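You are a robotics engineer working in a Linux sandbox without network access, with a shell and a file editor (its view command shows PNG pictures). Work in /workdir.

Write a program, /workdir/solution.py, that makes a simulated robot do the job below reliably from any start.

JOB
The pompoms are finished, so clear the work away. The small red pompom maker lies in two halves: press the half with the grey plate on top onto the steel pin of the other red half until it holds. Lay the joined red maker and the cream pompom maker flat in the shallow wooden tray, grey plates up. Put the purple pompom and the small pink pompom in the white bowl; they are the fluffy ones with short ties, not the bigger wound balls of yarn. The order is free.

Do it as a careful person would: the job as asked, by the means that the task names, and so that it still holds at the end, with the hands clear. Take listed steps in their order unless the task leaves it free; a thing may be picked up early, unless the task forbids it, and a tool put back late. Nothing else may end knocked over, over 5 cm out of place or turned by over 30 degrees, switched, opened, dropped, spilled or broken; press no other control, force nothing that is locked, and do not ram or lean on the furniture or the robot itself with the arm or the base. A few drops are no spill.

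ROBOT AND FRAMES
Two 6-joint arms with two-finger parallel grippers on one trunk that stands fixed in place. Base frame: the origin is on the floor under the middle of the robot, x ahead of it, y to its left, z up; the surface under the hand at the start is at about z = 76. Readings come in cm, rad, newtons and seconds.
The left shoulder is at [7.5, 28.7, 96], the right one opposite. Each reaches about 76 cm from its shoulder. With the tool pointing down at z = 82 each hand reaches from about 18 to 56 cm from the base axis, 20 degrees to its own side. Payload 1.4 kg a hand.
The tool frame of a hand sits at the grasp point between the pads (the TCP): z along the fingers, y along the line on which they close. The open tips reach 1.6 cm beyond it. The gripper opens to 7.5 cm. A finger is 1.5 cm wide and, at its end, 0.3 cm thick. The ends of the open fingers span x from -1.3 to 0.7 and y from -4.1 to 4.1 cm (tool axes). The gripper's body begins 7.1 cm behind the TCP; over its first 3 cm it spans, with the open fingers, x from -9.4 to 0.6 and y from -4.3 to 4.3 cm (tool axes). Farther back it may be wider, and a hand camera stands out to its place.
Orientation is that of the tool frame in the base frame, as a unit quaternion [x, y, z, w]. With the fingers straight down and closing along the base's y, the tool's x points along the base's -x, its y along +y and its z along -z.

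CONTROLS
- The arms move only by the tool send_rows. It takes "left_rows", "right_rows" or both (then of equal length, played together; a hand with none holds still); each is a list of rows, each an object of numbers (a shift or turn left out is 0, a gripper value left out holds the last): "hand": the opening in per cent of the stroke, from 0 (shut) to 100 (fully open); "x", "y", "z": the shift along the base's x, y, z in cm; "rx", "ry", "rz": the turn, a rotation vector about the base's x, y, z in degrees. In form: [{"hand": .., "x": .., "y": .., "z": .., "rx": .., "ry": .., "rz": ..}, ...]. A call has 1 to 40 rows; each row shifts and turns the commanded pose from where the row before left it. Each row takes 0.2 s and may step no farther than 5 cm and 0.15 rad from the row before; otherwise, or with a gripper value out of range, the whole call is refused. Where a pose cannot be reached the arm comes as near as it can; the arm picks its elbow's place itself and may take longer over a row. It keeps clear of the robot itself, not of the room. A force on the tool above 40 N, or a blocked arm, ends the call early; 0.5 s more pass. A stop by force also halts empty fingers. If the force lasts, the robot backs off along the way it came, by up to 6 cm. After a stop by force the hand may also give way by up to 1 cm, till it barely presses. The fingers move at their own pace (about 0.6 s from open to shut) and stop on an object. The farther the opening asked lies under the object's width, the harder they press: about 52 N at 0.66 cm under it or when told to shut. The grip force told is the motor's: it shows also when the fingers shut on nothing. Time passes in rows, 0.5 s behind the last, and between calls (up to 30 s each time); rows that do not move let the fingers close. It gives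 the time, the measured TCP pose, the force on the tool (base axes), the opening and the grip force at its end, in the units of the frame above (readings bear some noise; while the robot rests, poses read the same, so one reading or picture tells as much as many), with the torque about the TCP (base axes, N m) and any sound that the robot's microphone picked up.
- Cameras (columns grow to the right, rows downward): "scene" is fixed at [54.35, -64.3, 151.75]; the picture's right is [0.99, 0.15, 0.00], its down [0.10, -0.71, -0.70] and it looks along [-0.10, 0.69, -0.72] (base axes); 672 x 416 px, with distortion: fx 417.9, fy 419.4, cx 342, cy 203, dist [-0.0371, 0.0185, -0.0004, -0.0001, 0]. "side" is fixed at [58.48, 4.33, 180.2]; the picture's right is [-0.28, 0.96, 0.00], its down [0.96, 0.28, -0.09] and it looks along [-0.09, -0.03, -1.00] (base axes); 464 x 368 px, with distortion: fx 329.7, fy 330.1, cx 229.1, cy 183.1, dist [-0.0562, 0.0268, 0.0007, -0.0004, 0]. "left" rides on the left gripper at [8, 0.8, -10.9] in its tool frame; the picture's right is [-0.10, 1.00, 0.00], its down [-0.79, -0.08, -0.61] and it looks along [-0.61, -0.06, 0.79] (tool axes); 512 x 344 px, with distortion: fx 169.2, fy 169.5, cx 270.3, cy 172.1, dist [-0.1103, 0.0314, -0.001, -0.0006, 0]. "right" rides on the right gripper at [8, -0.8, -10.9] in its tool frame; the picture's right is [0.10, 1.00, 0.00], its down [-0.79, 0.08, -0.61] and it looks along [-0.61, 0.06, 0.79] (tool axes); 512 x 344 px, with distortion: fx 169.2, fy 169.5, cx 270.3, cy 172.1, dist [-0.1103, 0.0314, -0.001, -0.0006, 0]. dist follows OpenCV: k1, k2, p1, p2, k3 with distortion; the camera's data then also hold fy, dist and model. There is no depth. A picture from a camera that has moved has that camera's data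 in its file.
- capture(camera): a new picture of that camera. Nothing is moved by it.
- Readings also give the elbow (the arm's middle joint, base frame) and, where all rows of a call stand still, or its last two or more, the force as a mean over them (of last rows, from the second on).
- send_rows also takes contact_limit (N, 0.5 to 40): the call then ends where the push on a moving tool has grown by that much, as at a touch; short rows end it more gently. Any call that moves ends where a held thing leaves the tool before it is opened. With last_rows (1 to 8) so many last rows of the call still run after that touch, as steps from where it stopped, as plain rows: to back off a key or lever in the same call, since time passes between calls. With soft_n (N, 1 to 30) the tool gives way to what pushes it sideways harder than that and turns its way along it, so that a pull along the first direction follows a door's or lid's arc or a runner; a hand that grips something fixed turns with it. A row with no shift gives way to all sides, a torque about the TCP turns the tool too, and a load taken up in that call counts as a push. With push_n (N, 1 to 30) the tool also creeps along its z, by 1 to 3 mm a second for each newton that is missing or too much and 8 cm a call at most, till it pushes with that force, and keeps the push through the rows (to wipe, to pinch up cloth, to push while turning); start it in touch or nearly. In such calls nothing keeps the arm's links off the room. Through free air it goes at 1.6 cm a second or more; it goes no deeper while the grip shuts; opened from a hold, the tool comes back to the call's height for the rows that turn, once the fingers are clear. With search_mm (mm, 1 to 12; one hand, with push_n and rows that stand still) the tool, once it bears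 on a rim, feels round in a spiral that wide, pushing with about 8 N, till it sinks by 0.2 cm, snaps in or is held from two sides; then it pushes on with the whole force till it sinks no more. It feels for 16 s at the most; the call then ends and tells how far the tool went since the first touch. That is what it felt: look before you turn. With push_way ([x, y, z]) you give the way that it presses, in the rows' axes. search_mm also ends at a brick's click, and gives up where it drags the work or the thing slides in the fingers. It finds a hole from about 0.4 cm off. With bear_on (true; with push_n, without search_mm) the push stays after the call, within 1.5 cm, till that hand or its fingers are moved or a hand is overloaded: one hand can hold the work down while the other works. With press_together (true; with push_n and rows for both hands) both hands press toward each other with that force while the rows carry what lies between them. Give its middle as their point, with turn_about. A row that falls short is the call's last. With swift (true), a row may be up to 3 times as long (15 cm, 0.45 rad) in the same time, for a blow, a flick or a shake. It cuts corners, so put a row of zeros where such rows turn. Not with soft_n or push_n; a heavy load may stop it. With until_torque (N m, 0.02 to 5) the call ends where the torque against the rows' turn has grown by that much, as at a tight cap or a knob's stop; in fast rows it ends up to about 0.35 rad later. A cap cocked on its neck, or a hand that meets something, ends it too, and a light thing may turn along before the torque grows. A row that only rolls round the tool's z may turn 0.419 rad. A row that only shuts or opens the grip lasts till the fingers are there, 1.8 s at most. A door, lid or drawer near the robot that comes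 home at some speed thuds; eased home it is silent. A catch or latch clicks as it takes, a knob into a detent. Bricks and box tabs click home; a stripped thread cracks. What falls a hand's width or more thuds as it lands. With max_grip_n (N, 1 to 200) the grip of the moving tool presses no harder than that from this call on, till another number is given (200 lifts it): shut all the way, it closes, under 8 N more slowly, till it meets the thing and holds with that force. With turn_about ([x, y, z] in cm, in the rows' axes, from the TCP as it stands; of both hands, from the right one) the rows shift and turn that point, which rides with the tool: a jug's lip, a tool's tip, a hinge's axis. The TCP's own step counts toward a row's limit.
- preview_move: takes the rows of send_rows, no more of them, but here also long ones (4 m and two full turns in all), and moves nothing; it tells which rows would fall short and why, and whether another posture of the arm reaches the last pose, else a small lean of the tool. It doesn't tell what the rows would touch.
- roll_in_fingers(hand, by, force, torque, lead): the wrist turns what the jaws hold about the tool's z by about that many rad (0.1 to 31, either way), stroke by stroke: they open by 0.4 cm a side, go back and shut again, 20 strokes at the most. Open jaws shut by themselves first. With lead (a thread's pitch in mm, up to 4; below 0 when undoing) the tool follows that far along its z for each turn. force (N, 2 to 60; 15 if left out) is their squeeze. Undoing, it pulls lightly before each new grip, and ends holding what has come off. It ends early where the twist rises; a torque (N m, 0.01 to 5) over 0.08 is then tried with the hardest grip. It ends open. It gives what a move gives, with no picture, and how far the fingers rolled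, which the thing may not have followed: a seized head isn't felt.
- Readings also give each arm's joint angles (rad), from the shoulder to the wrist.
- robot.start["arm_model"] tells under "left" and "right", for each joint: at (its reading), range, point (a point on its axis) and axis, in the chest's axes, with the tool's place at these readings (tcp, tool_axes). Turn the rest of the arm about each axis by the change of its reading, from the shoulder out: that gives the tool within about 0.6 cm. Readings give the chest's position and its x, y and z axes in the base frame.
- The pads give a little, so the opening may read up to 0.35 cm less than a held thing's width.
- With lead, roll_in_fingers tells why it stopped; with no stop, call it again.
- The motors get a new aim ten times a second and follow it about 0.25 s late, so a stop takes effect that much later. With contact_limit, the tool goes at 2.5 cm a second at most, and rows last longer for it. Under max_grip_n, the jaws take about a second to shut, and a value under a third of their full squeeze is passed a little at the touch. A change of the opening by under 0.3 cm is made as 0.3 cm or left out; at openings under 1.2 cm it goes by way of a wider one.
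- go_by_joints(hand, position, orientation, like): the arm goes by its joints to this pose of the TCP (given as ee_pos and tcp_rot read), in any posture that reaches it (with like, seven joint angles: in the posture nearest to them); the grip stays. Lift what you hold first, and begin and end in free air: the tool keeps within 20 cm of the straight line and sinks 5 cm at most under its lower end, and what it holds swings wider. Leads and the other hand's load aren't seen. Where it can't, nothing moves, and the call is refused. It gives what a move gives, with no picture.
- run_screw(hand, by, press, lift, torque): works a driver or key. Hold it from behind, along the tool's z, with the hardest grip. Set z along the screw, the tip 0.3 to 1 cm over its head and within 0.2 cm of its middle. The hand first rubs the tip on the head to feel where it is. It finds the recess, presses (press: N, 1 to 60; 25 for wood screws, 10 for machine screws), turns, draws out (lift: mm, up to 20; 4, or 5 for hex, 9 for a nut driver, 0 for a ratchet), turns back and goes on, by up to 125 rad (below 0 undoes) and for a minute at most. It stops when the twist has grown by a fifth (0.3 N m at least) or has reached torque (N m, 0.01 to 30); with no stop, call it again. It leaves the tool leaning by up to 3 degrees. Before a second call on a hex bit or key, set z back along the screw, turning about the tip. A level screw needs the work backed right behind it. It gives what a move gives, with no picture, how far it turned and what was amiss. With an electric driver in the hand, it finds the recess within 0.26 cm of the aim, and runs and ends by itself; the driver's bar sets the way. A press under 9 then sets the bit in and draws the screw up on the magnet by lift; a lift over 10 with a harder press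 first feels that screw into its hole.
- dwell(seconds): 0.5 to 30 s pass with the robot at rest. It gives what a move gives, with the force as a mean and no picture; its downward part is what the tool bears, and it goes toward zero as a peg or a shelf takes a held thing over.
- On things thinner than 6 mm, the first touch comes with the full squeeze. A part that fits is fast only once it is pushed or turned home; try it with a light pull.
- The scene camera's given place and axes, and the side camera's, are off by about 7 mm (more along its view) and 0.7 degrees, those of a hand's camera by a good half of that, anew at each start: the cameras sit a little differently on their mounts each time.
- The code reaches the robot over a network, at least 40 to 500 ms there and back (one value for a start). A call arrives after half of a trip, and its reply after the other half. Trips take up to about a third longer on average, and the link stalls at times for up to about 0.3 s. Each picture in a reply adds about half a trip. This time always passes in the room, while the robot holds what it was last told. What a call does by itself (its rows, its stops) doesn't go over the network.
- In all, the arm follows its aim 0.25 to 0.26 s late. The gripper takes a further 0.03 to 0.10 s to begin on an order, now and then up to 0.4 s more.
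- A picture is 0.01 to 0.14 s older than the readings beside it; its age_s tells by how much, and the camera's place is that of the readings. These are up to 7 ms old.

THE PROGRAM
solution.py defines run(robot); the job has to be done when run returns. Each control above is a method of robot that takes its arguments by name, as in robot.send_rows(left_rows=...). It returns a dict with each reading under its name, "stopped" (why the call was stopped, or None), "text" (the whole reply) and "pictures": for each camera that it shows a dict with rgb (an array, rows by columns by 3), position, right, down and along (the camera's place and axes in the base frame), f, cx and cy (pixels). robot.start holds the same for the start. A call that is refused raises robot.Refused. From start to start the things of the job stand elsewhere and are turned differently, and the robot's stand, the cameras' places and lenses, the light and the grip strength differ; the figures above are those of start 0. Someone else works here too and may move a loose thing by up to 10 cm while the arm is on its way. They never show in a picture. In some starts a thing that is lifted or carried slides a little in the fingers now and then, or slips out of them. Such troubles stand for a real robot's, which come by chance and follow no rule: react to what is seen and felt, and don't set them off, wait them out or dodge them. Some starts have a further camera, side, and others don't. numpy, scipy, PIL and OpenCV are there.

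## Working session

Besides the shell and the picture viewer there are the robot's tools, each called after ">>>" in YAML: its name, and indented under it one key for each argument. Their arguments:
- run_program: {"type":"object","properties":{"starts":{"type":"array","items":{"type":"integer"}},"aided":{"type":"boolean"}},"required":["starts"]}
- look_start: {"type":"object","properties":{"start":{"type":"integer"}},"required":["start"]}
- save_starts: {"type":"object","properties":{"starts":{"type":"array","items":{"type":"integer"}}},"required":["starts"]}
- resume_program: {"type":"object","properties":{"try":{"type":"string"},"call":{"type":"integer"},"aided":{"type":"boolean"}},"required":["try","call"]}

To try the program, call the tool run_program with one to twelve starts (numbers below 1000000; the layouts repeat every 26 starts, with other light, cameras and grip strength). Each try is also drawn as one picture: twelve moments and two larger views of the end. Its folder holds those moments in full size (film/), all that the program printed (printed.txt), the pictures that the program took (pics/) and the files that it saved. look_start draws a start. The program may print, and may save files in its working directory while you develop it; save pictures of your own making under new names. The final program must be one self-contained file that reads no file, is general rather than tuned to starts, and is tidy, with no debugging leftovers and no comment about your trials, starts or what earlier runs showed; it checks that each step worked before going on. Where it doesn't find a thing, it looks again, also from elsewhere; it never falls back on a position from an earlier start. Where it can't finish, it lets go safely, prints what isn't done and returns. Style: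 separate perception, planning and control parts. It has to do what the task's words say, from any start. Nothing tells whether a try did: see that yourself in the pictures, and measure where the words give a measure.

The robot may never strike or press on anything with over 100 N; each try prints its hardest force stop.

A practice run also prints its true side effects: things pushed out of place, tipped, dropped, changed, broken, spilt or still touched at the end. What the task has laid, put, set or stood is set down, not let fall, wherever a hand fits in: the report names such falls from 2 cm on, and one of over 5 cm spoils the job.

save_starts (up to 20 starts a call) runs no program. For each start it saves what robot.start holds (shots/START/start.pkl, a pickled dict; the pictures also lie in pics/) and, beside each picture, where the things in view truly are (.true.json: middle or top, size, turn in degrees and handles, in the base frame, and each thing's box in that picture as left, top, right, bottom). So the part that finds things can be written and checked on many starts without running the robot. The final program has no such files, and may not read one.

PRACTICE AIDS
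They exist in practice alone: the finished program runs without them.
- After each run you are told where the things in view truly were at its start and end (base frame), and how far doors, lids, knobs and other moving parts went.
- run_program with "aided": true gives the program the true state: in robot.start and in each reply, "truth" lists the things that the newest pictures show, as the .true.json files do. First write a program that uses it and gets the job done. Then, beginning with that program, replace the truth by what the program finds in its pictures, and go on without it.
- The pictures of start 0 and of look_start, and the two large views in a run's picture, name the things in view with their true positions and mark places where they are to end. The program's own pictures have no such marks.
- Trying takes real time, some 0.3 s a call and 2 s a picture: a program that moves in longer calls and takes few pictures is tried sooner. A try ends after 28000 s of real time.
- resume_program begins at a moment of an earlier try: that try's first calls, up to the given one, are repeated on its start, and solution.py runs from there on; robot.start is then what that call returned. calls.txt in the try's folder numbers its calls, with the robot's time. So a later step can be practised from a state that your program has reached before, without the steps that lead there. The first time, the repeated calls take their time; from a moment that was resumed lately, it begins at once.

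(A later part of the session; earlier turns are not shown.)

```bash
cd /workdir; cat src/c_perception.py
```

```text
# ====================================================================================================== perception

LEAST_SCORE = 0.3


def camera_pose(picture):
    left, _, right = np.linalg.svd(np.array([picture[axis] for axis in ("right", "down", "along")], float).T)
    return Pose(left @ right, np.array(picture["position"], float))


class View:
    """A picture with its camera. Colours are taken relative to the table's wood, which removes any colour cast."""

    def __init__(self, picture, camera, tool=None, opening=FULL_OPENING, wood=None):
        self.camera, self.tool = camera, tool
        self.tilt_doubt = 0.005 if tool is None else 0.05
        self.lens = np.array([[picture["f"], 0, picture["cx"]], [0, picture.get("fy", picture["f"]), picture["cy"]],
                              [0, 0, 1.0]])
        self.distortion = np.array(picture.get("dist", np.zeros(5)), float)
        self.rgb = picture["rgb"]
        self.size = np.array(self.rgb.shape[1::-1])
        self.free = np.ones(self.rgb.shape[:2], np.uint8)
        if tool is not None:
            for solid in hand_solids(opening):
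                cv2.fillConvexPoly(self.free, cv2.convexHull(self.project(tool(solid)).round().astype(np.int32)), 0)
            self.free = cv2.erode(self.free, np.ones((5, 5), np.uint8))
        self.wood = self._wood_colour(wood)
        red, green, blue = cv2.split((self.rgb / self.wood).astype(np.float32))
        brightness = (red + green + blue) / 3
        self.channels = np.dstack([brightness, red - green, blue - green, (green - blue) / (brightness + 0.15)])

    def level(self, turn):
        """Put the hand's tilt right, once something that lies flat has shown it."""
        self.camera, self.tool = self.camera.turned(turn, self.tool.pos), self.tool.turned(turn)
        self.tilt_doubt = 0.015

    def _wood_colour(self, known):
        """The table's colour in this picture; what the camera has shown of it before keeps other things out."""
        pixels = np.mgrid[2:self.size[0]:5, 2:self.size[1]:5].reshape(2, -1).T
        colours = self.rgb[pixels[:, 1], pixels[:, 0]] + 1.0
        brightness = colours.mean(axis=1)
        hues = colours / brightness[:, None]
        wood = ((self.rays(pixels)[:, 2] < 0) & (self.free[pixels[:, 1], pixels[:, 0]] > 0)
                & (np.abs(self.on_plane(pixels, TABLE_Z)[:, :2] - [55, 0]) < [30, 50]).all(axis=1)
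                & (colours[:, 0] > 1.1 * colours[:, 2]) & (colours.max(axis=1) < 245))
        if known is not None:
            wood &= length(hues - known / known.mean()) < 0.07
        if wood.sum() < 50:
            return colours.mean(axis=0) if known is None else known
        return np.median(hues[wood], axis=0) * np.median(brightness[wood])

    def project(self, points):
        local = (np.asarray(points, float) - self.camera.pos) @ self.camera.rot
        x, y = np.moveaxis(local[..., :2] / np.maximum(local[..., 2:], 1e-3), -1, 0).clip(-4, 4)
        k1, k2, p1, p2, k3 = self.distortion
        r2 = x * x + y * y
        gain = 1 + r2 * (k1 + r2 * (k2 + r2 * k3))
        bent = np.stack([x * gain + 2 * p1 * x * y + p2 * (r2 + 2 * x * x),
                         y * gain + 2 * p2 * x * y + p1 * (r2 + 2 * y * y)], axis=-1)
        return bent * np.diag(self.lens)[:2] + self.lens[:2, 2]

    def rays(self, pixels):
        pixels = np.asarray(pixels, float)
        flat = cv2.undistortPointsIter(pixels.reshape(-1, 1, 2), self.lens, self.distortion, None, None, (3, 30, 1e-9))
        return (np.c_[flat[:, 0], np.ones(len(flat))] @ self.camera.rot.T).reshape(pixels.shape[:-1] + (3,))

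    def on_plane(self, pixels, z):
        rays = self.rays(pixels)
        return self.camera.pos + rays * ((z - self.camera.pos[2]) / (rays[..., 2:] - 1e-9))

    def scale(self, point):
        """Pixels to the centimetre at this point."""
        return self.lens[0, 0] / max((point - self.camera.pos) @ self.camera.normal, 1.0)

    def shows(self, pixels):
        inside = ((pixels > 2) & (pixels < self.size - 3)).all(axis=-1)
        index = np.where(inside[..., None], pixels, 0).round().astype(int)
        return inside & (self.free[index[..., 1], index[..., 0]] > 0)

    def sample(self, pixels):
        grid = np.atleast_3d(pixels if pixels.ndim == 3 else pixels[None]).astype(np.float32)
        values = cv2.remap(self.channels, grid, None, cv2.INTER_CUBIC, borderMode=cv2.BORDER_REPLICATE)
        return values.reshape(pixels.shape[:-1] + (-1,))


def ramp(value, zero, one):
    return np.clip((value - zero) / (one - zero), 0, 1)


def colour_share(channels, colour):
    """How clearly these channel values have the colour, from 0 to 1."""
    brightness = channels[..., 0]
    red, blue = np.moveaxis(channels[..., 1:3] / (np.abs(brightness[..., None]) + 0.15), -1, 0)
    if colour == "red":
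        return ramp(red, 0.1, 0.3) * ramp(blue, -0.14, -0.06) * ramp(blue - 0.3 * red, 0.12, 0.04)
    if colour == "pink":
        return ramp(red, 0.15, 0.3) * ramp(blue - 0.3 * red, -0.01, 0.08) * ramp(blue, 0.9, 0.7)
    if colour == "purple":
        return ramp(blue - red, 0.4, 0.7) * ramp(red, -0.12, -0.02)
    if colour == "grey":
        return ramp(blue - red, 0.05, 0.17) * ramp(red, 0.02, -0.04) * ramp(blue, 0.5, 0.35)
    if colour == "pale":
        return ramp(brightness, 0.6, 0.9) * ramp(np.abs(red), 0.3, 0.2)
    if colour == "orange":
        return ramp(red, 0.15, 0.3) * ramp(blue, 0.0, -0.1)
    return ramp(np.hypot(red, blue), 0.12, 0.07)


class Hull:
    """The outline of one convex piece in a picture."""

    def __init__(self, view, points):
        pixels = view.project(points)
        corners = cv2.convexHull(pixels.astype(np.float32), returnPoints=False).ravel()
        steps = np.roll(pixels[corners], -1, axis=0) - pixels[corners]
        self.corners = points[corners]
        self.lengths = length(steps) + 1e-9
        self.normals = steps[:, ::-1] * [1, -1] / self.lengths[:, None]
        self.offsets = (self.normals * pixels[corners]).sum(axis=1)
        self.width = (self.offsets - (pixels[corners] @ self.normals.T).min(axis=0)).min()

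    def distance(self, pixels):
        return (pixels @ self.normals.T - self.offsets).max(axis=1)

    def samples(self, spacing):
        ends = np.r_[0, np.cumsum(self.lengths)]
        count = int(np.clip(ends[-1] / spacing, 4, 300))
        places = (np.arange(count) + 0.5) * ends[-1] / count
        side = np.searchsorted(ends, places) - 1
        share = ((places - ends[side]) / self.lengths[side])[:, None]
        return self.corners[side] * (1 - share) + np.roll(self.corners, -1, axis=0)[side] * share, self.normals[side]


@dataclass
class Outline:
    """Points on the visible edges of a thing, with their outward normals in the picture and their kind of edge."""
    points: np.ndarray
    pixels: np.ndarray
    normals: np.ndarray
    edges: np.ndarray
    seen_share: float


def trace_pieces(view, pieces, pose, spacing):
    hulls = [Hull(view, pose(piece.points)) for piece in pieces]
    gap = min(1.5, 0.15 * view.scale(pose.pos))
    parts = []
    for piece, hull in zip(pieces, hulls):
        points, normals = hull.samples(spacing)
        pixels = view.project(points)
        edges = np.tile(np.array(piece.edge, float), (len(points), 1))
        keep, lower = np.full(len(points), piece.layer != MARK or hull.width > 2.5), np.full(len(points), np.inf)
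        for other, other_hull in zip(pieces, hulls):
            if other is piece or MARK in (piece.layer, other.layer):
                continue
            if other.layer >= piece.layer:
                keep &= other_hull.distance(pixels) > (gap / 2 if other.layer == piece.layer else 1.3 * gap)
            else:
                lower = np.minimum(lower, other_hull.distance(pixels))
        if piece.edge_on_lower:
            edges[lower < 0] = piece.edge_on_lower
        keep &= np.abs(lower) > gap
        parts.append((points[keep], pixels[keep], normals[keep], edges[keep]))
    return [np.vstack(column) for column in zip(*parts)]


def trace_strips(view, strips, pose):
    points = pose(strips.points)
    pixels = view.project(points)
    runs = view.project(pose(strips.points + 0.05 * strips.runs)) - pixels
    normals = runs[:, ::-1] * [1, -1] / (length(runs)[:, None] + 1e-9)
    widths = ((pixels - view.project(pose(strips.across))) * normals).sum(axis=1)
    facing = ((view.camera.pos - points) * (strips.facings @ pose.rot.T)).sum(axis=1) > 0
    eye, local = pose.inverse()(view.camera.pos), strips.points
    at_rim = local + (eye - local) * (TRAY_HEIGHT - local[:, 2:]) / max(eye[2] - TRAY_FLOOR, 1.0)
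    behind_wall = (local[:, 2] == TRAY_FLOOR) & (np.abs(at_rim[:, :2]) > TRAY_INNER).any(axis=1)
    keep = facing & ~behind_wall & (np.abs(widths) > np.where(strips.facings[:, 2] > 0, 1.5, 4.0))
    return points[keep], pixels[keep], (normals * np.sign(widths)[:, None])[keep], strips.edges[keep]


def trace(view, shape, pose, hidden_by=(), spacing=1.5):
    points, pixels, normals, edges = (trace_strips(view, shape, pose) if isinstance(shape, Strips)
                                      else trace_pieces(view, shape, pose, spacing))
    seen = view.shows(pixels) & ((points - view.camera.pos) @ view.camera.normal > 1)
    for hull in hidden_by:
        seen &= hull.distance(pixels) > 2.5
    return Outline(points[seen], pixels[seen], normals[seen], edges[seen], seen.mean() if len(seen) else 0.0)


def find_edges(view, outline, reach, blur):
    """For each outline point, how far along its normal the best edge lies (pixels) and how clear it is (0 to 1)."""
    span = max(1, round(2 * blur))
    steps = np.arange(-reach - 1 - span / 2, reach + 1.01 + span / 2, 0.5)
    values = view.sample(outline.pixels[:, None] + steps[:, None] * outline.normals[:, None])
    profile = np.einsum("nsc,nc->ns", values, outline.edges)
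    drop, steps = profile[:, :-2 * span] - profile[:, 2 * span:], steps[span:-span]
    best = 2 + np.argmax((drop * np.exp(-0.5 * (steps / reach) ** 2))[:, 2:-2], axis=1)
    around = np.take_along_axis(drop, best[:, None] + np.arange(-2, 3), axis=1)
    weights = np.maximum(around - 0.35 * around[:, 2:3], 0) + 1e-9
    return steps[best] + weights @ np.linspace(-1, 1, 5) / weights.sum(axis=1), around[:, 2].clip(0, 1)


@dataclass
class Match:
    """How well an outline lies on the picture's edges, on the whole and in its weakest fifth."""
    pose: Pose
    score: float = 0.0
    weakest: float = 0.0
    seen_share: float = 0.0


def fit_outline(view, shape, pose, prior, reaches, hidden_by=(), roughness=0.12):
    """Move the pose till the outline lies on the picture's edges. prior(pose) gives further errors, in deviations."""
    slack = max(0.8, roughness * min(view.scale(pose.pos), 15.0))
    for reach in reaches:
        outline = trace(view, shape, pose, hidden_by)
        if len(outline.points) < 12:
            return Match(pose)
        offsets, clarity = find_edges(view, outline, reach, slack / 3)
        targets = outline.pixels + offsets[:, None] * outline.normals
        local = pose.inverse()(outline.points)
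        deviation = max(0.3, reach / 4)

        def errors(step, base):
            moved = base.turned(rotation(step[:3])).shifted(step[3:])
            return np.r_[((view.project(moved(local)) - targets) * outline.normals).sum(axis=1), prior(moved)]

        for _ in range(3):
            now = errors(np.zeros(6), pose)
            slopes = np.array([(errors(1e-4 * axis, pose) - now) / 1e-4 for axis in np.eye(6)]).T
            weights = np.ones(len(now))
            weights[:len(local)] = clarity / (1 + (now[:len(local)] / (1.5 * deviation)) ** 2) / (4 * deviation ** 2)
            weighted = slopes.T * weights
            step = -np.linalg.solve(weighted @ slopes + 1e-3 * np.eye(6), weighted @ now)
            pose = pose.turned(rotation(step[:3])).shifted(step[3:])
    outline = trace(view, shape, pose, hidden_by)
    if len(outline.points) < 12:
        return Match(pose)
    offsets, clarity = find_edges(view, outline, max(2.0, slack), slack / 3)
    hits = (clarity * np.exp(-0.5 * (offsets / slack) ** 2))[np.argsort(heading(outline.points - pose.pos))]
    fifths = np.convolve(np.tile(hits, 2), np.ones(len(hits) // 5), "valid") / (len(hits) // 5)
    return Match(pose, float(hits.mean()), float(fifths.min()), outline.seen_share)


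def find_mount(picture, tool, opening):
    """Where a hand's camera really sits in the tool's frame, told by the outline of the fingers."""
    view = View(picture, camera_pose(picture))
    fingers = [Piece(solid, 0, SHADED_EDGE) for solid in finger_solids(opening, FINGER_SECTIONS[:4])]
    match = fit_outline(view, fingers, tool, near_prior(tool, 0.002, 0.4), (10, 10, 7, 4, 3, 2, 2))
    return (match.pose if match.score > 0.2 else tool).inverse() @ view.camera


def near_prior(expected, turn, shift):
    return lambda pose: np.r_[rotation_vector(expected.rot.T @ pose.rot) / turn,
                              expected.rot.T @ (pose.pos - expected.pos) / shift]


def align_roughly(view, kind, pose, span, yaws, hidden_by=()):
    """Try shifts of up to span (cm) at each yaw, and give the pose whose outline has the most contrast."""
    middle = pose.pos + kind.height / 2 * UP
    scale = view.scale(middle)
    step = max(1.0, 0.17 * scale)
    count = int(min(span * scale / step, 9)) + 1
    shifts = step * np.mgrid[-count:count + 1, -count:count + 1].reshape(2, -1).T
    best_contrast, best = -np.inf, pose
    for yaw in yaws:
        turned = Pose.flat(*pose.pos, yaw)
        outline = trace(view, kind.shape, turned, hidden_by, spacing=2 * step)
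        if len(outline.points) < 8:
            continue
        pixels = outline.pixels + shifts[:, None]
        across = view.sample(pixels - step * outline.normals) - view.sample(pixels + step * outline.normals)
        contrast = np.einsum("snc,nc->sn", across, outline.edges).clip(-0.5, 2.0).mean(axis=1)
        if contrast.max() > best_contrast:
            place = view.on_plane(view.project(middle) + shifts[contrast.argmax()], middle[2])
            best_contrast, best = contrast.max(), turned.shifted(place - middle)
    return best


def resting_prior(view, start):
    """A thing rests on the table, as far as the camera's place is known. A hand's camera errs about the fingertips."""
    foot, doubt = (start.pos, 0.2) if view.tool is None else (np.r_[view.tool.pos[:2], TABLE_Z + 0.3], 0.5)
    return lambda pose: np.r_[pose.normal[:2] / view.tilt_doubt, pose.normal @ (pose.pos - foot) / doubt,
                              wrap(pose.yaw - start.yaw) / 0.5, (pose.pos - start.pos) / 3.0]


@dataclass
class Sighting:
    """A thing found in a picture. The turn about the fingertips, which set it upright, is a hand's error of tilt."""
    pose: Pose
    score: float
    seen_share: float
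    turn: np.ndarray


def share_at(view, pixels, colour, hidden_by=(), unseen=1.0):
    seen = view.shows(pixels)
    for hull in hidden_by:
        seen &= hull.distance(pixels) > 1
< truncated lines 300-367 >
...       response[length(self.GRID - self.GRID[found[-1]]) < apart] = 0
        return found


def blob_guesses(view, kind):
    """Places where a patch of the thing's colour and about its size stands out."""
    colour, points = ("red", [kind.middle]) if kind in (PLATE_HALF, RED_MAKER) else kind.swatches[0]
    top = TopView(view, points[0][2])
    share = colour_share(top.channels, colour)
    response = top.mean_in_ring(share, 0, kind.radius) - top.mean_in_ring(share, kind.radius + 1.0, kind.radius + 2.5)
    return [Pose.flat(*top.GRID[peak], TABLE_Z) for peak in top.peaks(response, 0.12, kind.radius + 2.0, 5)]


def ball_guesses(view, kind):
    """Places of round patches of a pompom's colour, each as far from the camera as its size tells."""
    patches = (colour_share(cv2.blur(view.channels, (5, 5)), kind.swatches[0][0]) > 0.4).astype(np.uint8) & view.free
    patches = cv2.morphologyEx(patches, cv2.MORPH_OPEN, cv2.getStructuringElement(cv2.MORPH_ELLIPSE, (9, 9)))
    guesses = []
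    for contour in cv2.findContours(patches, cv2.RETR_EXTERNAL, cv2.CHAIN_APPROX_NONE)[0]:
        rim = contour[:, 0][view.shows(contour + np.array([[3, 0], [-3, 0], [0, 3], [0, -3]])).all(axis=1)]
        if len(rim) > 30:
            rays = view.rays(rim)
            axis = np.linalg.lstsq(rays, length(rays), rcond=None)[0]
            middle = view.camera.pos + axis * kind.radius / np.sqrt(max(axis @ axis - 1, 1e-4))
            guesses.append(Pose.flat(*(middle - kind.middle)))
    return [guess for guess in guesses if abs(guess.pos[2] - TABLE_Z) < 5]


def tray_guesses(view):
    """Poses at which the brightness drops outward along all four sides of the tray's rim."""
    top = TopView(view, TRAY.height)
    brightness = cv2.GaussianBlur(np.log(np.abs(top.channels[..., 0]) + 0.15), (0, 0), 1.2)
    slope = np.dstack(np.gradient(brightness)) * cv2.erode(top.seen, np.ones((5, 5)))[..., None]
    yaws, responses = np.arange(0, np.pi, np.radians(3)), []
    half = int(length(TRAY_OUTER) / top.STEP) + 2
    for yaw in yaws:
        corners = Pose.flat(0, 0, 0, yaw)(prism(rectangle(*TRAY_OUTER), 0.0))[:, :2]
        sides = []
        for a, b in zip(corners, np.roll(corners, -1, axis=0)):
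            kernel = np.zeros((2 * half + 1, 2 * half + 1), np.float32)
            cv2.line(kernel, *(tuple(int(v) for v in (half + end[::-1] / top.STEP).round()) for end in (a, b)), 1.0)
            inward = -(a + b) / length(a + b)
            rise = (slope @ inward / 0.04).clip(0, 1).astype(np.float32)
            sides.append(cv2.filter2D(rise, -1, kernel / kernel.sum(), borderType=cv2.BORDER_CONSTANT))
        responses.append(np.mean(sides, axis=0) - 0.25 * np.std(sides, axis=0))
    best = np.argmax(responses, axis=0)
    return [Pose.flat(*top.GRID[peak], TABLE_Z, yaws[best[peak]])
            for peak in top.peaks(np.max(responses, axis=0), 0.35, 4.0, 3)]


def search(view, kind, hidden_by=()):
    """All that may be this kind of thing in the picture."""
    if kind is TRAY:
        return [refind(view, kind, guess @ Pose.flat(x, 0, 0), hidden_by)
                for guess in tray_guesses(view) for x in (-3.0, 0.0, 3.0)]
    yaws = np.arange(0, np.pi, np.pi / 15) if kind.form == "maker" else [0.0]
    guesses = blob_guesses(view, kind) + (ball_guesses(view, kind) if kind.form == "pompom" and view.tool else [])
    return [match_resting(view, kind, guess, yaws, hidden_by, wary=True) for guess in guesses]


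def refind(view, kind, expected, hidden_by=()):
    """The thing at about its expected pose."""
    turns = np.radians([0, -3, 3, -7, 7, -13, 13]) if kind.half_length else np.zeros(1)
    return match_resting(view, kind, expected, expected.yaw + turns, hidden_by)


def find_near(view, kind, expected, hidden_by=()):
    """The thing in a hand's picture, where it is expected or where it has been moved to; None if it does not show."""
    best = refind(view, kind, expected, hidden_by)
    if best.score < (0.78 if kind in (TRAY, BOWL) else 0.55):
        others = search(view, kind, hidden_by)
        if kind in (TRAY, BOWL):
            others += [refind(view, kind, expected.shifted(distance * along(angle)), hidden_by)
                       for distance in (3.0, 7.5) for angle in np.radians(np.arange(0, 360, 45))]
        best = max([best] + [other for other in others if apart(other.pose, expected) < 18],
                   key=lambda sighting: sighting.score)
        if kind.half_length:
            best.pose = Pose.flat(*best.pose.pos, expected.yaw + wrap(best.pose.yaw - expected.yaw, np.pi))
    return best if best.score > kind.least_score else None


def most_likely(views, kind, weight, least):
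    """The place that the views agree on best, as the name of the steepest view that shows it well and the pose."""
    found = {name: search(view, kind) for name, view in views.items()}

    def backing(pose):
        return [max([other.score for other in others if apart(other.pose, pose) < 6], default=0.0)
                for others in found.values()]

    def worth(pose):
        return weight(pose) * (max(backing(pose)) + sum(backing(pose))) / 2

    def slant(pair):
        camera = views[pair[0]].camera
        return apart(camera, pair[1]) / (camera.pos[2] - TABLE_Z)

    best = max((sighting.pose for sightings in found.values() for sighting in sightings), key=worth, default=None)
    if best is None or worth(best) < least:
        return None, None
    return min([(name, sighting.pose) for name, sightings in found.items() for sighting in sightings
                if apart(sighting.pose, best) < 6 and sighting.score > 0.7 * max(backing(best))], key=slant)


def bareness(views):
    """A function that tells how surely the table is bare round a point, from 0 to 1."""
    tops = [TopView(view, 0.0) for view in views]
    bare = np.max([top.mean_in_ring(colour_share(top.channels, "wood"), 0, 5.0) for top in tops], axis=0)
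    return lambda point: bare[tuple(((point[:2] - TopView.GRID[0, 0]) / TopView.STEP).round().astype(int))]


def cover(view, kind, pose):
    """The parts of the picture that a thing hides."""
    return [Hull(view, pose(piece.points)) for piece in kind.shape if piece.layer != MARK]


def find_in_bowl(view, kind, bowl):
    """Where the pompom lies in the bowl, by its colour within the rim; None if it does not show there."""
    step = 0.25
    grid = np.mgrid[-7:7:step, -7:7:step].reshape(2, -1).T
    grid = grid[length(grid) < BOWL_INSIDE[-1, 0] - 0.5]
    pixels = view.project(bowl(np.c_[grid, np.full(len(grid), BOWL.height)]))
    share = colour_share(view.sample(pixels), kind.swatches[0][0]) * view.shows(pixels)
    if share.sum() * step ** 2 < 0.35 * kind.radius ** 2:
        return None
    foot = bowl.pos[2] + BOWL_INSIDE[1, 1]
    offset = (view.on_plane(share @ pixels / share.sum(), foot + kind.grip_height) - bowl.pos)[:2]
    offset *= min(1.0, (6.0 - kind.radius) / (length(offset) + 1e-9))
    return Pose.flat(*(bowl.pos[:2] + offset), foot)


def find_hold(view, kind, hold):
    """A maker's hold as the hand's own picture shows it. A slide counts only where it fits clearly better."""
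    expected = view.tool @ hold.inverse()
    best = fit_outline(view, kind.shape, expected, None, ())
    slides = [view.tool.rot @ [x, 0, z] for z in (0, 0.8) for x in (0, 0.7, -0.7)] + [-1.5 * UP]
    for slide, reaches, gain in [(0.0, (3, 2, 2), 0.06)] + [(slide, (7, 5, 3, 2, 2), 0.15) for slide in slides]:
        start = expected.shifted(slide)
        match = fit_outline(view, kind.shape, start, near_prior(start, 0.08, 0.4), reaches)
        if match.score > max(best.score + gain, 0.45):
            best = match
        if best.score > 0.65:
            break
    return best.pose.inverse() @ view.tool


def find_beneath(view, pin, plate):
    """The pin half, mostly hidden by the plate half that is held above it."""
    return fit_outline(view, PIN_HALF.shape, pin, near_prior(pin, 0.1, 0.3), (6, 4, 3, 2, 2),
                       cover(view, PLATE_HALF, plate))


def is_left_behind(view, pin, maker):
    """Whether the pin half still lies on the table, while the hand should have the whole maker."""
    top = view.project(pin(lathe([(1.2, 1.5), (1.6, 1.5), (2.0, 1.5)])))
    return share_at(view, top, "red", cover(view, RED_MAKER, maker), unseen=0.0) > 0.5


def is_stacked(world):
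    return apart(world[PLATE_HALF], world[PIN_HALF]) < 4.0


def without(world, *kinds):
    return {kind: pose for kind, pose in world.items() if kind not in kinds}


class Scene:
    """What is known of the things. A hand's close look counts first, and shows how far off the fixed cameras are."""

    def __init__(self, bases):
        self.bases = np.array(bases)
        self.things = [PLATE_HALF, PIN_HALF, CREAM_MAKER, PURPLE_POMPOM, PINK_POMPOM]
        self.joined = False
        self.world = {}
        self.stowed = {}
        self.seen_only_by = {}
        self.camera_errors = defaultdict(lambda: [np.zeros(3)])
        self.doubted = []
        self.bareness = None

    @property
    def loose(self):
        return [kind for kind in self.things if kind not in self.stowed]

    def contents(self, home):
        return [kind for kind in self.stowed if HOMES[kind] is home]

    def place(self, kind, pose):
        """Note a thing's pose; what lies in it goes along."""
        if kind in self.world and kind.half_length:
            pose = Pose.flat(*pose.pos, self.world[kind].yaw + wrap(pose.yaw - self.world[kind].yaw, np.pi))
        self.world[kind] = pose
        self.world.update({thing: pose @ self.stowed[thing] for thing in self.contents(kind)})

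    def merge_halves(self, pose, joined):
        """The halves have become the red maker, though they may as yet only lie on each other."""
        self.joined = joined
        for half in (PLATE_HALF, PIN_HALF):
            self.things.remove(half)
            self.world.pop(half, None)
            self.seen_only_by.pop(half, None)
        self.things.insert(0, RED_MAKER)
        self.world[RED_MAKER] = pose

    def part_halves(self, pose):
        """The red maker has turned out to be the plate half alone."""
        self.things[:1] = [PLATE_HALF, PIN_HALF]
        self.world.pop(RED_MAKER, None)
        self.world[PLATE_HALF] = pose

    def doubt(self, kind):
        self.doubted.append((kind, self.world[kind]))

    def credit(self, kind, pose):
        """How far to believe a sighting: less out of reach, far from the last one, or where a close look failed."""
        if kind.form == "maker" and any(apart(pose, self.world[thing]) < 3 for thing in self.contents(TRAY)):
            return 0.0
        distance = length((pose.pos - self.bases)[:, :2]).min()
        moved = apart(pose, self.world[kind]) if kind in self.world else 0.0
        doubts = sum(other is kind and apart(pose, place) < 5 for other, place in self.doubted)
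        return ramp(distance, 84, 74) * (1.0 if moved < 18 else 0.7) * 0.8 ** doubts

    def camera_error(self, name):
        return np.median(self.camera_errors[name], axis=0)

    def survey(self, pictures):
        """Take in the fixed cameras' pictures, and give the things that they do not show."""
        views = {name: View(picture, camera_pose(picture).shifted(self.camera_error(name)))
                 for name, picture in pictures.items()}
        self.bareness = bareness(views.values())
        self.seen_only_by = {}
        for kind in [TRAY, BOWL] + self.loose:
            name, pose = most_likely(views, kind, partial(self.credit, kind), LEAST_SCORE)
            if name:
                self.place(kind, Pose.flat(*pose.pos[:2], TABLE_Z, pose.yaw))
                self.seen_only_by[kind] = name
        return [kind for kind in [TRAY, BOWL] + self.loose if kind not in self.seen_only_by]

    def discover(self, view, kind):
        """Look for a thing anywhere in a hand's picture, and tell whether it shows."""
        _, pose = most_likely({"hand": view}, kind, partial(self.credit, kind), kind.least_score)
        if pose is not None:
            self.place(kind, Pose.flat(*pose.pos[:2], TABLE_Z, pose.yaw))
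        return pose is not None

    def correct(self, kind, pose):
        """Note a close look's pose, and shift by its news what only the same fixed camera has shown."""
        name = self.seen_only_by.pop(kind, None)
        if name and apart(pose, self.world[kind]) < 7:
            before = self.camera_error(name)
            self.camera_errors[name].append(before + (pose.pos - self.world[kind].pos) * [1, 1, 0])
            for other in [other for other, camera in self.seen_only_by.items() if camera == name]:
                self.place(other, self.world[other].shifted(self.camera_error(name) - before))
        self.place(kind, pose)

    def sight(self, view, kind, hidden_by=()):
        inside = [hull for thing in self.contents(kind) for hull in cover(view, thing, self.world[thing])]
        return find_near(view, kind, self.world[kind], [*hidden_by, *inside])

    def sight_neighbours(self, view, known, hidden_by):
        """Correct the places of the things round the hand, other than those known, where it has a good view of them."""
        for kind, pose in without(self.world, *known, *self.stowed).items():
            steep = view.camera.pos[2] - TABLE_Z - kind.height > 0.25 * apart(view.camera, pose)
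            if steep and apart(pose, view.tool) < 17 + max(kind.radius, kind.half_length):
                wide = kind in self.seen_only_by and kind is not TRAY
                sighting = self.sight(view, kind, hidden_by) if wide else refind(view, kind, pose, hidden_by)
                if sighting and sighting.score > 0.6 and sighting.seen_share > 0.65 and apart(sighting.pose, pose) < 12:
                    self.correct(kind, sighting.pose)

    def seems_home(self, kind):
        if kind not in HOMES:
            return False
        local = self.world[HOMES[kind]].inverse()(self.world[kind].pos)[:2]
        return (np.abs(local) < TRAY_INNER - 2).all() if HOMES[kind] is TRAY else length(local) < BOWL.radius

    def take_stock(self, view, kind):
        """Note whether the thing lies in its home as it should. The view has just shown that home and is level."""
        home = self.world[HOMES[kind]]
        self.stowed.pop(kind, None)
        self.seen_only_by.pop(kind, None)
        if kind.form == "pompom":
            pose, flat = find_in_bowl(view, kind, home), True
        else:
            sighting = find_near(view, kind, self.world.get(kind, home))
            pose = sighting and sighting.pose
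            flat = sighting and length(rotation_vector(sighting.turn)) < 0.14 and pose.pos[2] < home.pos[2] + 1.6
        if pose and kind is RED_MAKER and pose.pos[2] < home.pos[2] - 0.7:
            self.part_halves(pose.shifted(JOINED_LIFT * UP))
        elif pose:
            self.place(kind, pose)
            if flat and self.seems_home(kind):
                self.stowed[kind] = home.inverse() @ self.world[kind]
```

```bash
cd /workdir; head -c 5000 runs/020_start37/trace.txt
```

```text
#3 p1 SURVEY tray:[41.4 33.7]e1.0 bowl:[ 67.9 -24.1]e2.1 half:[ 46.5 -16.8]e0.5 pin:[ 38.8 -10. ]e0.5 cream:[62.6  1.1] purple:[71.4 -5. ]e0.5 pink:[59.  15.1]e0.7 {'scene': [0.0, 0.0], 'side': [0.0, 0.0]}
ERRAND half ('half', 'direct')
   #5 p2 see half 0.86 s1.0 [ 46.33 -17.04  76.19] d [-0.2 -0.2  0.2] tilt [-2.1  2.4] err [ 0.3 -0. ]
   #5 p2 nb  bowl [ 65.87 -25.11  75.64] d [-2.1 -1.1 -0.4] err [ 0.1 -1.2]
   #5 grasp right lean 0 az -94
   #11 p3 see half 0.88 s1.0 [ 46.41 -17.08  76.11] d [ 0.1 -0.  -0.1] tilt [-1.6 -0. ] err [ 0.4 -0.1]
   #20 shut w 4.5 F 57.4
   #22 p4 hold half [-0.18  0.01  1.83] d [0.02 0.16 0.11] turn [ 0.4 -0.8  0.1]
   #24 p5 see pin 0.92 s0.8 [37.57 -9.13 76.25] d [-1.7  0.5  0.3] tilt [-1.3  0.2] err [-0.7  1. ]
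   #24 place [37.57 -9.13 77.95] cost 0.5 lean 1
   #35 p6 beneath 0.86 rel [-0.47  0.34  2.63] tilt [ 3.9 -0.2] toolz 80.81 true [-0.3  0.2  3. ]
   #38 p7 beneath 0.93 rel [0.07 0.3  2.83] tilt [0.5 0.7] toolz 81.03 true [0.2 0.2 3.3]
   #40 p8 beneath 0.86 rel [ 0.   -0.02  2.77] tilt [0.3 0.8] toolz 81.02 true [ 0.2 -0.1  3.3]
   #52 lowered, borne True off [0.13 0.09 1.89] lag 1.9
   #53 lowered, borne False off [-0.35 -0.29 -0.17] lag -0.8
   #54 p9 beneath 0.86 rel [-0.3  -0.23  2.79] tilt [-0.4 -1.9] toolz 80.99 true [ 0.  -0.4  3.2]
   #59 p10 beneath 0.84 rel [-0.26 -0.05  2.82] tilt [0.6 1. ] toolz 81.10 true [ 0.  -0.2  3.3]
   #62 p11 beneath 0.88 rel [0.01 0.15 2.85] tilt [ 0.6 -0.2] toolz 81.16 true [0.3 0.  3.4]
   #64 p12 beneath 0.88 rel [-0.01  0.06  2.86] tilt [ 0.5 -0.4] toolz 81.17 true [ 0.3 -0.1  3.4]
   #76 lowered, borne True off [0.08 0.08 1.82] lag 1.7
   #77 lowered, borne False off [-0.68 -0.47 -0.3 ] lag -0.8
   #78 p13 beneath 0.69 rel [-0.74 -0.57  2.61] tilt [1.9 2.2] toolz 80.91 true [-0.4 -0.7  3.1]
   #81 p14 beneath 0.89 rel [ 0.13 -0.12  3.03] tilt [-0.   0.9] toolz 81.36 true [ 0.5 -0.2  3.7]
   #86 p15 beneath 0.89 rel [-0.12  0.08  2.88] tilt [ 0.8 -2.4] toolz 81.28 true [ 0.3 -0.1  3.5]
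   #92 p16 beneath 0.84 rel [-0.04  0.16  2.86] tilt [ 1.1 -2. ] toolz 81.27 true [ 0.4 -0.1  3.5]
   #96 p17 beneath 0.82 rel [-0.07  0.15  3.2 ] tilt [-0.  -0.6] toolz 81.56 true [ 0.4 -0.2  3.8]
   #118 lowered, borne True off [ 0.13 -0.06  0.85] lag 1.8
   #118 threaded True [-0.02 -0.16  0.85]
   #134 pressed snap=False z 79.2
   #138 SETBACK the halves have not snapped together
#143 p19 SURVEY tray:[41.4 33.7]e1.0 bowl:[ 66.9 -24.6]e1.3 red:[ 39.2 -10.5]e1.1 cream:[62.6  1.1] purple:[71.4 -5. ]e0.5 pink:[59.  15.1]e0.7 {'scene': [-1.0, -0.5], 'side': [0.0, 0.0]}
   #145 p20 see red 0.74 s1.0 [ 39.14 -10.19  76.02] d [-0.   0.3  0. ] tilt [-2.4 -1.7] 
   #145 grasp right lean 0 az 71
   #149 p21 see red 0.76 s1.0 [ 38.86 -10.14  75.67] d [-0.3  0.1 -0.4] tilt [-1.1 -0.6] 
   #153 shut w 0.0 F 44.9
   #171 lowered, borne True off [ 0.17 -0.02  1.4 ] lag 1.7
   #192 pressed snap=False z 77.7
#197 p23 SURVEY tray:[41.4 33.8]e0.9 bowl:[ 66.9 -24.6]e1.3 red:MISSING cream:[62.6  1.3] purple:[71.4 -4.9]e0.6 pink:[58.9 15.2]e0.7 {'scene': [-1.0, -0.5], 'side': [-0.0, 0.1]}
   #199 p24 see tray 0.91 s0.9 [41.22 34.38 75.56] d [-0.2  0.6 -0.4] tilt [-0.5 -2.3] err [ 0.1 -0.2]
   #199 p24 see red NONE
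   #199 CHECK ['red'] False
   #202 p25 discover red False
   #204 p26 discover red False
   #206 p27 discover red False
   #210 p28 discover red False
   #215 p29 discover red False
   #219 p30 discover red False
   #221 p31 discover red False
   #221 SETBACK the red maker is not to be seen
#226 p33 SURVEY tray:[41.4 33.9]e0.7 bowl:[ 66.9 -24.6]e1.3 red:MISSING cream:[62.6  1.4] purple:[71.4 -4.7]e0.6 pink:[59.  15.4]e0.7 {'scene': [-1.0, -0.5], 'side': [-0.0, 0.3]}
   #228 p34 see tray 0.92 s0.9 [41.21 34.46 75.58] d [-0.2  0.5 -0.4] tilt [-0.7 -0.2] err [ 0.1 -0.1]
   #228 p34 see red NONE
   #228 CHECK ['red'] False
   #231 p35 discover red False
   #233 p36 discover red False
   #235 p37 discover red False
   #239 p38 discover red False
   #244 p39 discover red False
   #248 p40 discover red False
   #250 p41 discover red False
   #250 SETBACK the red maker is not to be seen
#255 p43 SURVEY tray:[41.3 33.9]e0.7 bowl:[ 66.9 -24.6]e1.3 red:MISSING cream:[62.5  1.4] purple:[71.3 -4.8]e0.6 pink:[58.9 15.4]e0.7 {'scene': [-1.0, -0.5], 'side': [-0.1, 0.3]}
   #257 p44 see tray 0.92 s0.9 [41.22 34.44 75.59] d [-0.1  0.5 -0.4] tilt [-0.7 -0.1] err [ 0.1 -0.2]
   #257 p44 see red NONE
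   #257 CHECK ['red'] False
   #260 p45 discover red False
   #262 p46 discover red False
   #264 p47 discover red False
   #268 p48 discover red False
   #273 p49 discover red False
   #277 p50 discover red False
   #279 p51 discover red False
   #279 SETBACK the red maker is not to be seen
#284 p53 SURVEY tray:[41.3 33.9]e0.7 bowl:[ 66.9 -24.6]e1.3 red:MISSING cream:[62.4  1.4] purple:[71.2 -4.7]e0.6 pink:[58.8 15.4]e0.6 {'scene': [-1.0, -0.5], 'side': [-0.2, 0.3]}
   #286 p54 see tray 0.92 s0.9 [41.2  34.38 75.58] d [-0.1  0.4 -0.4] tilt [-0.8 -0.1] err [ 0.1 -0.2]
   
```

```bash
cd /workdir; sed -n 298,368p src/c_perception.py; cat src/b_shapes.py
```

```text
    for hull in hidden_by:
        seen &= hull.distance(pixels) > 1
    return colour_share(view.sample(pixels[seen]), colour).mean() if seen.any() else unseen


def colour_fit(view, kind, pose, hidden_by=()):
    """Whether the thing's colours are where they belong."""
    return np.prod([ramp(share_at(view, view.project(pose(points)), colour, hidden_by), 0.15, 0.55)
                    for colour, points in kind.swatches])


def confinement(view, kind, pose, hidden_by=()):
    """Whether the thing's colours end where it ends, unlike those of a bigger thing."""
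    outline = trace(view, kind.shape, pose, hidden_by)
    beyond = outline.pixels + outline.normals * (0.4 * view.scale(pose.pos) + 0.8)
    return np.prod([ramp(share_at(view, beyond, colour, [*hidden_by, *cover(view, kind, pose)], 0.0), 0.6, 0.2)
                    for colour in kind.confined])


def match_resting(view, kind, guess, yaws, hidden_by=(), wary=False):
    """The thing at about the guessed place. A wary match also rules out bigger things of the same colours."""
    fills_picture = kind in (TRAY, BOWL) and view.tool is not None
    if fills_picture:
        start, reaches = guess, (30, 24, 18, 12, 8, 5, 3, 2)
    else:
        start = align_roughly(view, kind, guess, 1.5, yaws, hidden_by)
        wide = np.clip(0.55 * view.scale(start.pos), 2.5, 8.0)
        reaches = (wide, 0.75 * wide + 0.5, 0.4 * wide + 1.2, 2.0, 2.0)
    roughness = 0.3 if kind.form == "pompom" else 0.12
    match = fit_outline(view, kind.shape, start, resting_prior(view, start), reaches, hidden_by, roughness)
    raw = match.pose
    turn = uprighting(raw.normal)
    level = raw.turned(turn, None if view.tool is None else view.tool.pos)
    plausible = ramp(raw.tilt, 0.3, 0.18) * np.interp(level.pos[2] - TABLE_Z, [-3.3, -2.3, 2.8, 3.8], [0, 1, 1, 0])
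    seen_enough = ramp(match.seen_share, *((0.3, 0.9) if view.tool is None else (0.12, 0.35)))
    score = match.score * colour_fit(view, kind, raw, hidden_by) * seen_enough * plausible
    if wary:
        score *= confinement(view, kind, raw, hidden_by)
    if fills_picture:
        score *= np.interp(match.weakest, [0.0, 0.35], [0.4, 1.0])
    yaw = 0.0 if kind.half_length == 0 else guess.yaw + wrap(level.yaw - guess.yaw, np.pi)
    return Sighting(Pose.flat(*level.pos, yaw), float(score), match.seen_share, turn)


class TopView:
    """A picture laid out flat, at some height over the part of the table that the arms can reach."""
    STEP = 0.3
    GRID = np.moveaxis(np.mgrid[12:84:STEP, -62:62:STEP], 0, -1)

    def __init__(self, view, height):
        self.points = np.dstack([self.GRID, np.full(self.GRID.shape[:2], TABLE_Z + height)])
        pixels = view.project(self.points)
        sight = self.points - view.camera.pos
        fine_enough = length(sight) < view.lens[0, 0] / 2.2
        self.seen = (view.shows(pixels) & (sight @ view.camera.normal > 1) & fine_enough).astype(np.float32)
        self.channels = view.sample(pixels)

    def mean_in_ring(self, values, inner, outer):
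        half = int(outer / self.STEP) + 1
        distance = self.STEP * length(np.moveaxis(np.mgrid[-half:half + 1, -half:half + 1], 0, -1))
        kernel = ((distance >= inner) & (distance <= outer)).astype(np.float32)
        total = cv2.filter2D((values * self.seen).astype(np.float32), -1, kernel, borderType=cv2.BORDER_CONSTANT)
        seen = cv2.filter2D(self.seen, -1, kernel, borderType=cv2.BORDER_CONSTANT)
        return total / np.maximum(seen, 0.6 * kernel.sum())

    def peaks(self, response, least, apart, count):
        response, found = response.copy(), []
        while len(found) < count and response.max() > least:
            found.append(np.unravel_index(response.argmax(), response.shape))
            response[length(self.GRID - self.GRID[found[-1]]) < apart] = 0
        return found
# ========================================================================================================== shapes
# A thing's outline is that of a few convex pieces. Its frame stands on the table under its middle, x along its length.

MARK = -1

# How a picture's channels (brightness, red minus green, blue minus green, yellowness) drop outward across an edge.
RED_EDGE = (0, 7, 0, 0)
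NOT_RED_EDGE = (0, -7, 0, 0)
GREY_EDGE = (0, -6, 6, 0)
GREY_ON_RED = (0, -8, 4, 0)
CREAM_EDGE = (0, -20, 3, 0)
GREY_ON_CREAM = (0, 0, 14, 0)
PURPLE_EDGE = (-1, 0, 1.5, -2)
PINK_EDGE = (0, 5, 2, 0)
WHITE_EDGE = (1, -5, 5, 0)
WHITE_RIM_EDGE = (4, -3, 3, 0)
YELLOW_EDGE = (0, 0, 0, 20)
DARK_EDGE = (-7, 0, 0, 0)
BRIGHT_EDGE = (6.5, 0, 0, 0)
SHADED_EDGE = (-4, 0, 0, 0)


@dataclass(frozen=True)
class Piece:
    """Pieces of one layer merge and hide those of lower layers; a mark hides nothing and is hidden by nothing."""
    points: np.ndarray
    layer: int
    edge: tuple
    edge_on_lower: tuple = None

    def moved(self, pose):
        return Piece(pose(self.points), self.layer, self.edge, self.edge_on_lower)


@dataclass(frozen=True)
class Strips:
    """Long flat faces, as points on their edges: each with the point across the face, its run, facing and edge."""
    points: np.ndarray
    across: np.ndarray
    runs: np.ndarray
    facings: np.ndarray
    edges: np.ndarray


def circle(radius, z, x=0.0, y=0.0, count=24):
    angles = np.arange(count) * 2 * np.pi / count
    return np.c_[x + radius * np.cos(angles), y + radius * np.sin(angles), np.full(count, z)]


def lathe(profile, x=0.0, count=24):
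    return np.vstack([circle(radius, z, x, 0.0, count) for radius, z in profile])


def prism(corners, *heights):
    return np.array([[x, y, z] for x, y in corners for z in heights], float)


def rectangle(half_x, half_y):
    return [(half_x, half_y), (-half_x, half_y), (-half_x, -half_y), (half_x, -half_y)]


def both_ends(points):
    return [points, points * [-1, -1, 1]]


def ball(radius, centre_z):
    rings = [(radius * np.cos(a), centre_z + radius * np.sin(a)) for a in np.linspace(-1.5, 1.5, 15)]
    return lathe(rings, count=32)


@dataclass(frozen=True)
class MakerSize:
    ring: float
    hinge: float
    disc: float
    bar: float
    hole: float
    hole_at: float
    logo: float


RED_SIZE = MakerSize(ring=2.28, hinge=3.25, disc=1.68, bar=0.54, hole=0.24, hole_at=1.19, logo=0.27)
CREAM_SIZE = MakerSize(ring=3.28, hinge=4.25, disc=2.42, bar=0.56, hole=0.36, hole_at=1.72, logo=0.38)
HALF_HEIGHT = 1.6
JOINED_LIFT = 1.7
PIN_TOP = 2.6


def arch_solids(size):
    """The coloured parts of a half that lies on its plate."""
    ring, hinge = size.ring, size.hinge
    solids = [lathe([(ring, 0.79), (ring, 1.3), (ring - 0.1, 1.44), (ring - 0.35, 1.55), (ring - 0.7, 1.6)], count=64)]
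    solids += both_ends(prism([(ring - 0.3, -0.3), (ring - 0.3, 0.3), (hinge, -0.3), (hinge, 0.3)], 0.24, 1.46))
    solids += both_ends(lathe([(0.49, 0.22), (0.49, 1.5)], hinge))
    tab = [(hinge + 0.35, 0.35), (hinge + 0.35, 0.5), (hinge + 1.03, 0.65), (hinge + 1.03, 0.79)]
    return solids + both_ends(prism(tab, 0.32, 1.46))


def lower_half(size, edge):
    return [Piece(solid, 0, edge) for solid in arch_solids(size)]


def upper_half(size, edge, plate_on_arch, lift=0.0):
    bar = [(size.bar, 0.0), (size.bar, 0.29)]
    plate = [lathe([(size.disc, 0.04), (size.disc, 0.08)], count=48),
             np.vstack([lathe(bar, size.hinge), lathe(bar, -size.hinge)])]
    hole_angles = [side * np.pi / 2 + step * 0.694 for side in (1, -1) for step in (-1, 0, 1)]
    pieces = lower_half(size, edge) + [Piece(solid, 1, GREY_EDGE, plate_on_arch) for solid in plate]
    pieces += [Piece(circle(size.hole, 0.04, *size.hole_at * along(a)[:2]), MARK, DARK_EDGE) for a in hole_angles]
    pieces.append(Piece(circle(size.logo, 0.0), MARK, BRIGHT_EDGE))
    mirror = Pose(np.diag([1.0, 1.0, -1.0]), (HALF_HEIGHT + lift) * UP)
    return [piece.moved(mirror) for piece in pieces]


def pin_half():
    marks = [circle(0.87, 1.39, count=32)] + both_ends(circle(0.19, 1.48, RED_SIZE.hinge))
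    return lower_half(RED_SIZE, RED_EDGE) + [Piece(mark, MARK, NOT_RED_EDGE) for mark in marks]


def whole_maker(size, edge, plate_on_arch):
    return lower_half(size, edge) + upper_half(size, edge, plate_on_arch, JOINED_LIFT)


def tray_strips():
    """The rim and the inner and outer walls of the tray."""
    outer, inner = (prism(rectangle(*half_size), 0.0) for half_size in (TRAY_OUTER, TRAY_INNER))
    rows = []
    for a, b in zip(range(4), (1, 2, 3, 0)):
        run = (outer[b] - outer[a]) / length(outer[b] - outer[a])
        outward = np.cross(run, UP)
        for share in np.linspace(0.06, 0.94, int(length(outer[b] - outer[a]))):
            outside, inside = (corners[a] + share * (corners[b] - corners[a]) for corners in (outer, inner))
            outside_top, inside_top = outside + TRAY_HEIGHT * UP, inside + TRAY_HEIGHT * UP
            for one, other, facing, edge in [(outside_top, inside_top, UP, BRIGHT_EDGE),
                                             (outside_top, outside, outward, YELLOW_EDGE),
                                             (inside_top, inside + TRAY_FLOOR * UP, -outward, YELLOW_EDGE)]:
                rows += [(one, other, run, facing, edge), (other, one, run, facing, edge)]
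    return Strips(*(np.array(column, float) for column in zip(*rows)))


@dataclass(frozen=True, eq=False)
class Kind:
    """A sort of thing. Swatches pair a colour with points that show it; confined colours end at its outline.

    It is gripped at grip_height, grip_depth behind the fingertips. A close look has to match it by least_score.
    """
    name: str
    form: str
    shape: object
    swatches: list
    radius: float
    height: float
    half_length: float = 0.0
    grip_height: float = 0.0
    grip_depth: float = 0.0
    confined: tuple = ()
    least_score: float = 0.45

    @property
    def middle(self):
        return self.grip_height * UP


def pompom(colour, radius, centre_z, edge):
    return Kind(f"{colour} pompom", "pompom", [Piece(ball(radius, centre_z), 0, edge)],
                [(colour, circle(radius / 2, centre_z))], radius, centre_z + radius,
                grip_height=centre_z, grip_depth=1.6, confined=(colour,), least_score=0.3)


TRAY_OUTER, TRAY_INNER, TRAY_FLOOR, TRAY_HEIGHT = np.array([13.0, 8.5]), np.array([12.4, 7.9]), 0.4, 3.0
BOWL_OUTSIDE = np.array([(3.0, 0.0), (4.6, 1.0), (6.1, 2.7), (7.1, 4.8), (7.5, 6.8)])
BOWL_INSIDE = np.array([(2.7, 0.8), (4.4, 1.5), (5.7, 2.9), (6.7, 4.9), (7.1, 6.8)])
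BOWL_RIM = circle(*BOWL_OUTSIDE[-1], count=48)

PIN_HALF = Kind("red half with the pin", "maker", pin_half(), [("red", circle(1.55, 1.5))],
                radius=2.28, height=PIN_TOP, half_length=4.4, grip_height=1.05, grip_depth=0.7)
PLATE_HALF = Kind("red half with the grey plate", "maker", upper_half(RED_SIZE, RED_EDGE, GREY_ON_RED),
                  [("grey", circle(0.6, 1.6))],
                  radius=2.28, height=1.6, half_length=4.4, grip_height=0.6, grip_depth=0.45)
RED_MAKER = Kind("red maker", "maker", whole_maker(RED_SIZE, RED_EDGE, GREY_ON_RED), [("grey", circle(0.6, 3.3))],
                 radius=2.28, height=3.3, half_length=4.4, grip_height=1.6, grip_depth=1.15)
CREAM_MAKER = Kind("cream maker", "maker", whole_maker(CREAM_SIZE, CREAM_EDGE, GREY_ON_CREAM),
                   [("grey", circle(1.0, 3.3))], radius=3.28, height=3.3, half_length=5.4,
                   grip_height=1.6, grip_depth=1.15, confined=("grey", "orange"), least_score=0.35)
PURPLE_POMPOM = pompom("purple", 3.15, 2.6, PURPLE_EDGE)
PINK_POMPOM = pompom("pink", 2.25, 2.0, PINK_EDGE)
BOWL = Kind("white bowl", "bowl",
            [Piece(lathe(BOWL_OUTSIDE, count=48), 0, WHITE_EDGE), Piece(BOWL_RIM, MARK, WHITE_RIM_EDGE)],
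            [("grey", circle(6.0, 6.8))], radius=7.5, height=6.8, least_score=0.55)
TRAY = Kind("wooden tray", "tray", tray_strips(), [("pale", circle(5.0, 1.5))],
            radius=TRAY_OUTER[1], height=TRAY_HEIGHT, half_length=TRAY_OUTER[0], least_score=0.55)
HOMES = {RED_MAKER: TRAY, CREAM_MAKER: TRAY, PURPLE_POMPOM: BOWL, PINK_POMPOM: BOWL}

# The hand, in its tool frame. A finger's sections are (z, least x, thickness); its straight edge lies at FINGER_EDGE.
FULL_OPENING = 7.5
FINGER_EDGE = 0.6
FINGER_SECTIONS = [(1.6, -0.6, 0.22), (0.0, -2.05, 0.5), (-1.0, -2.7, 0.68), (-2.0, -3.4, 1.08), (-4.0, -6.0, 1.93),
                   (-5.5, -9.4, 2.6)]
CAMERA_BOX = np.array([8.7, 0.0, -12.0])


def finger_solids(opening, sections=FINGER_SECTIONS):
    solids = []
    for side, pair in itertools.product((1, -1), zip(sections, sections[1:])):
        solids.append(np.array([[x, side * (opening / 2 + y), z] for z, least, thickness in pair
                                for x in (least, FINGER_EDGE) for y in (0.0, thickness)]))
    return solids


def hand_solids(opening):
    return finger_solids(opening) + [prism([(-9.4, -5.0), (-9.4, 5.0), (0.8, -5.0), (0.8, 5.0)], -5.2, -10.0)]
```

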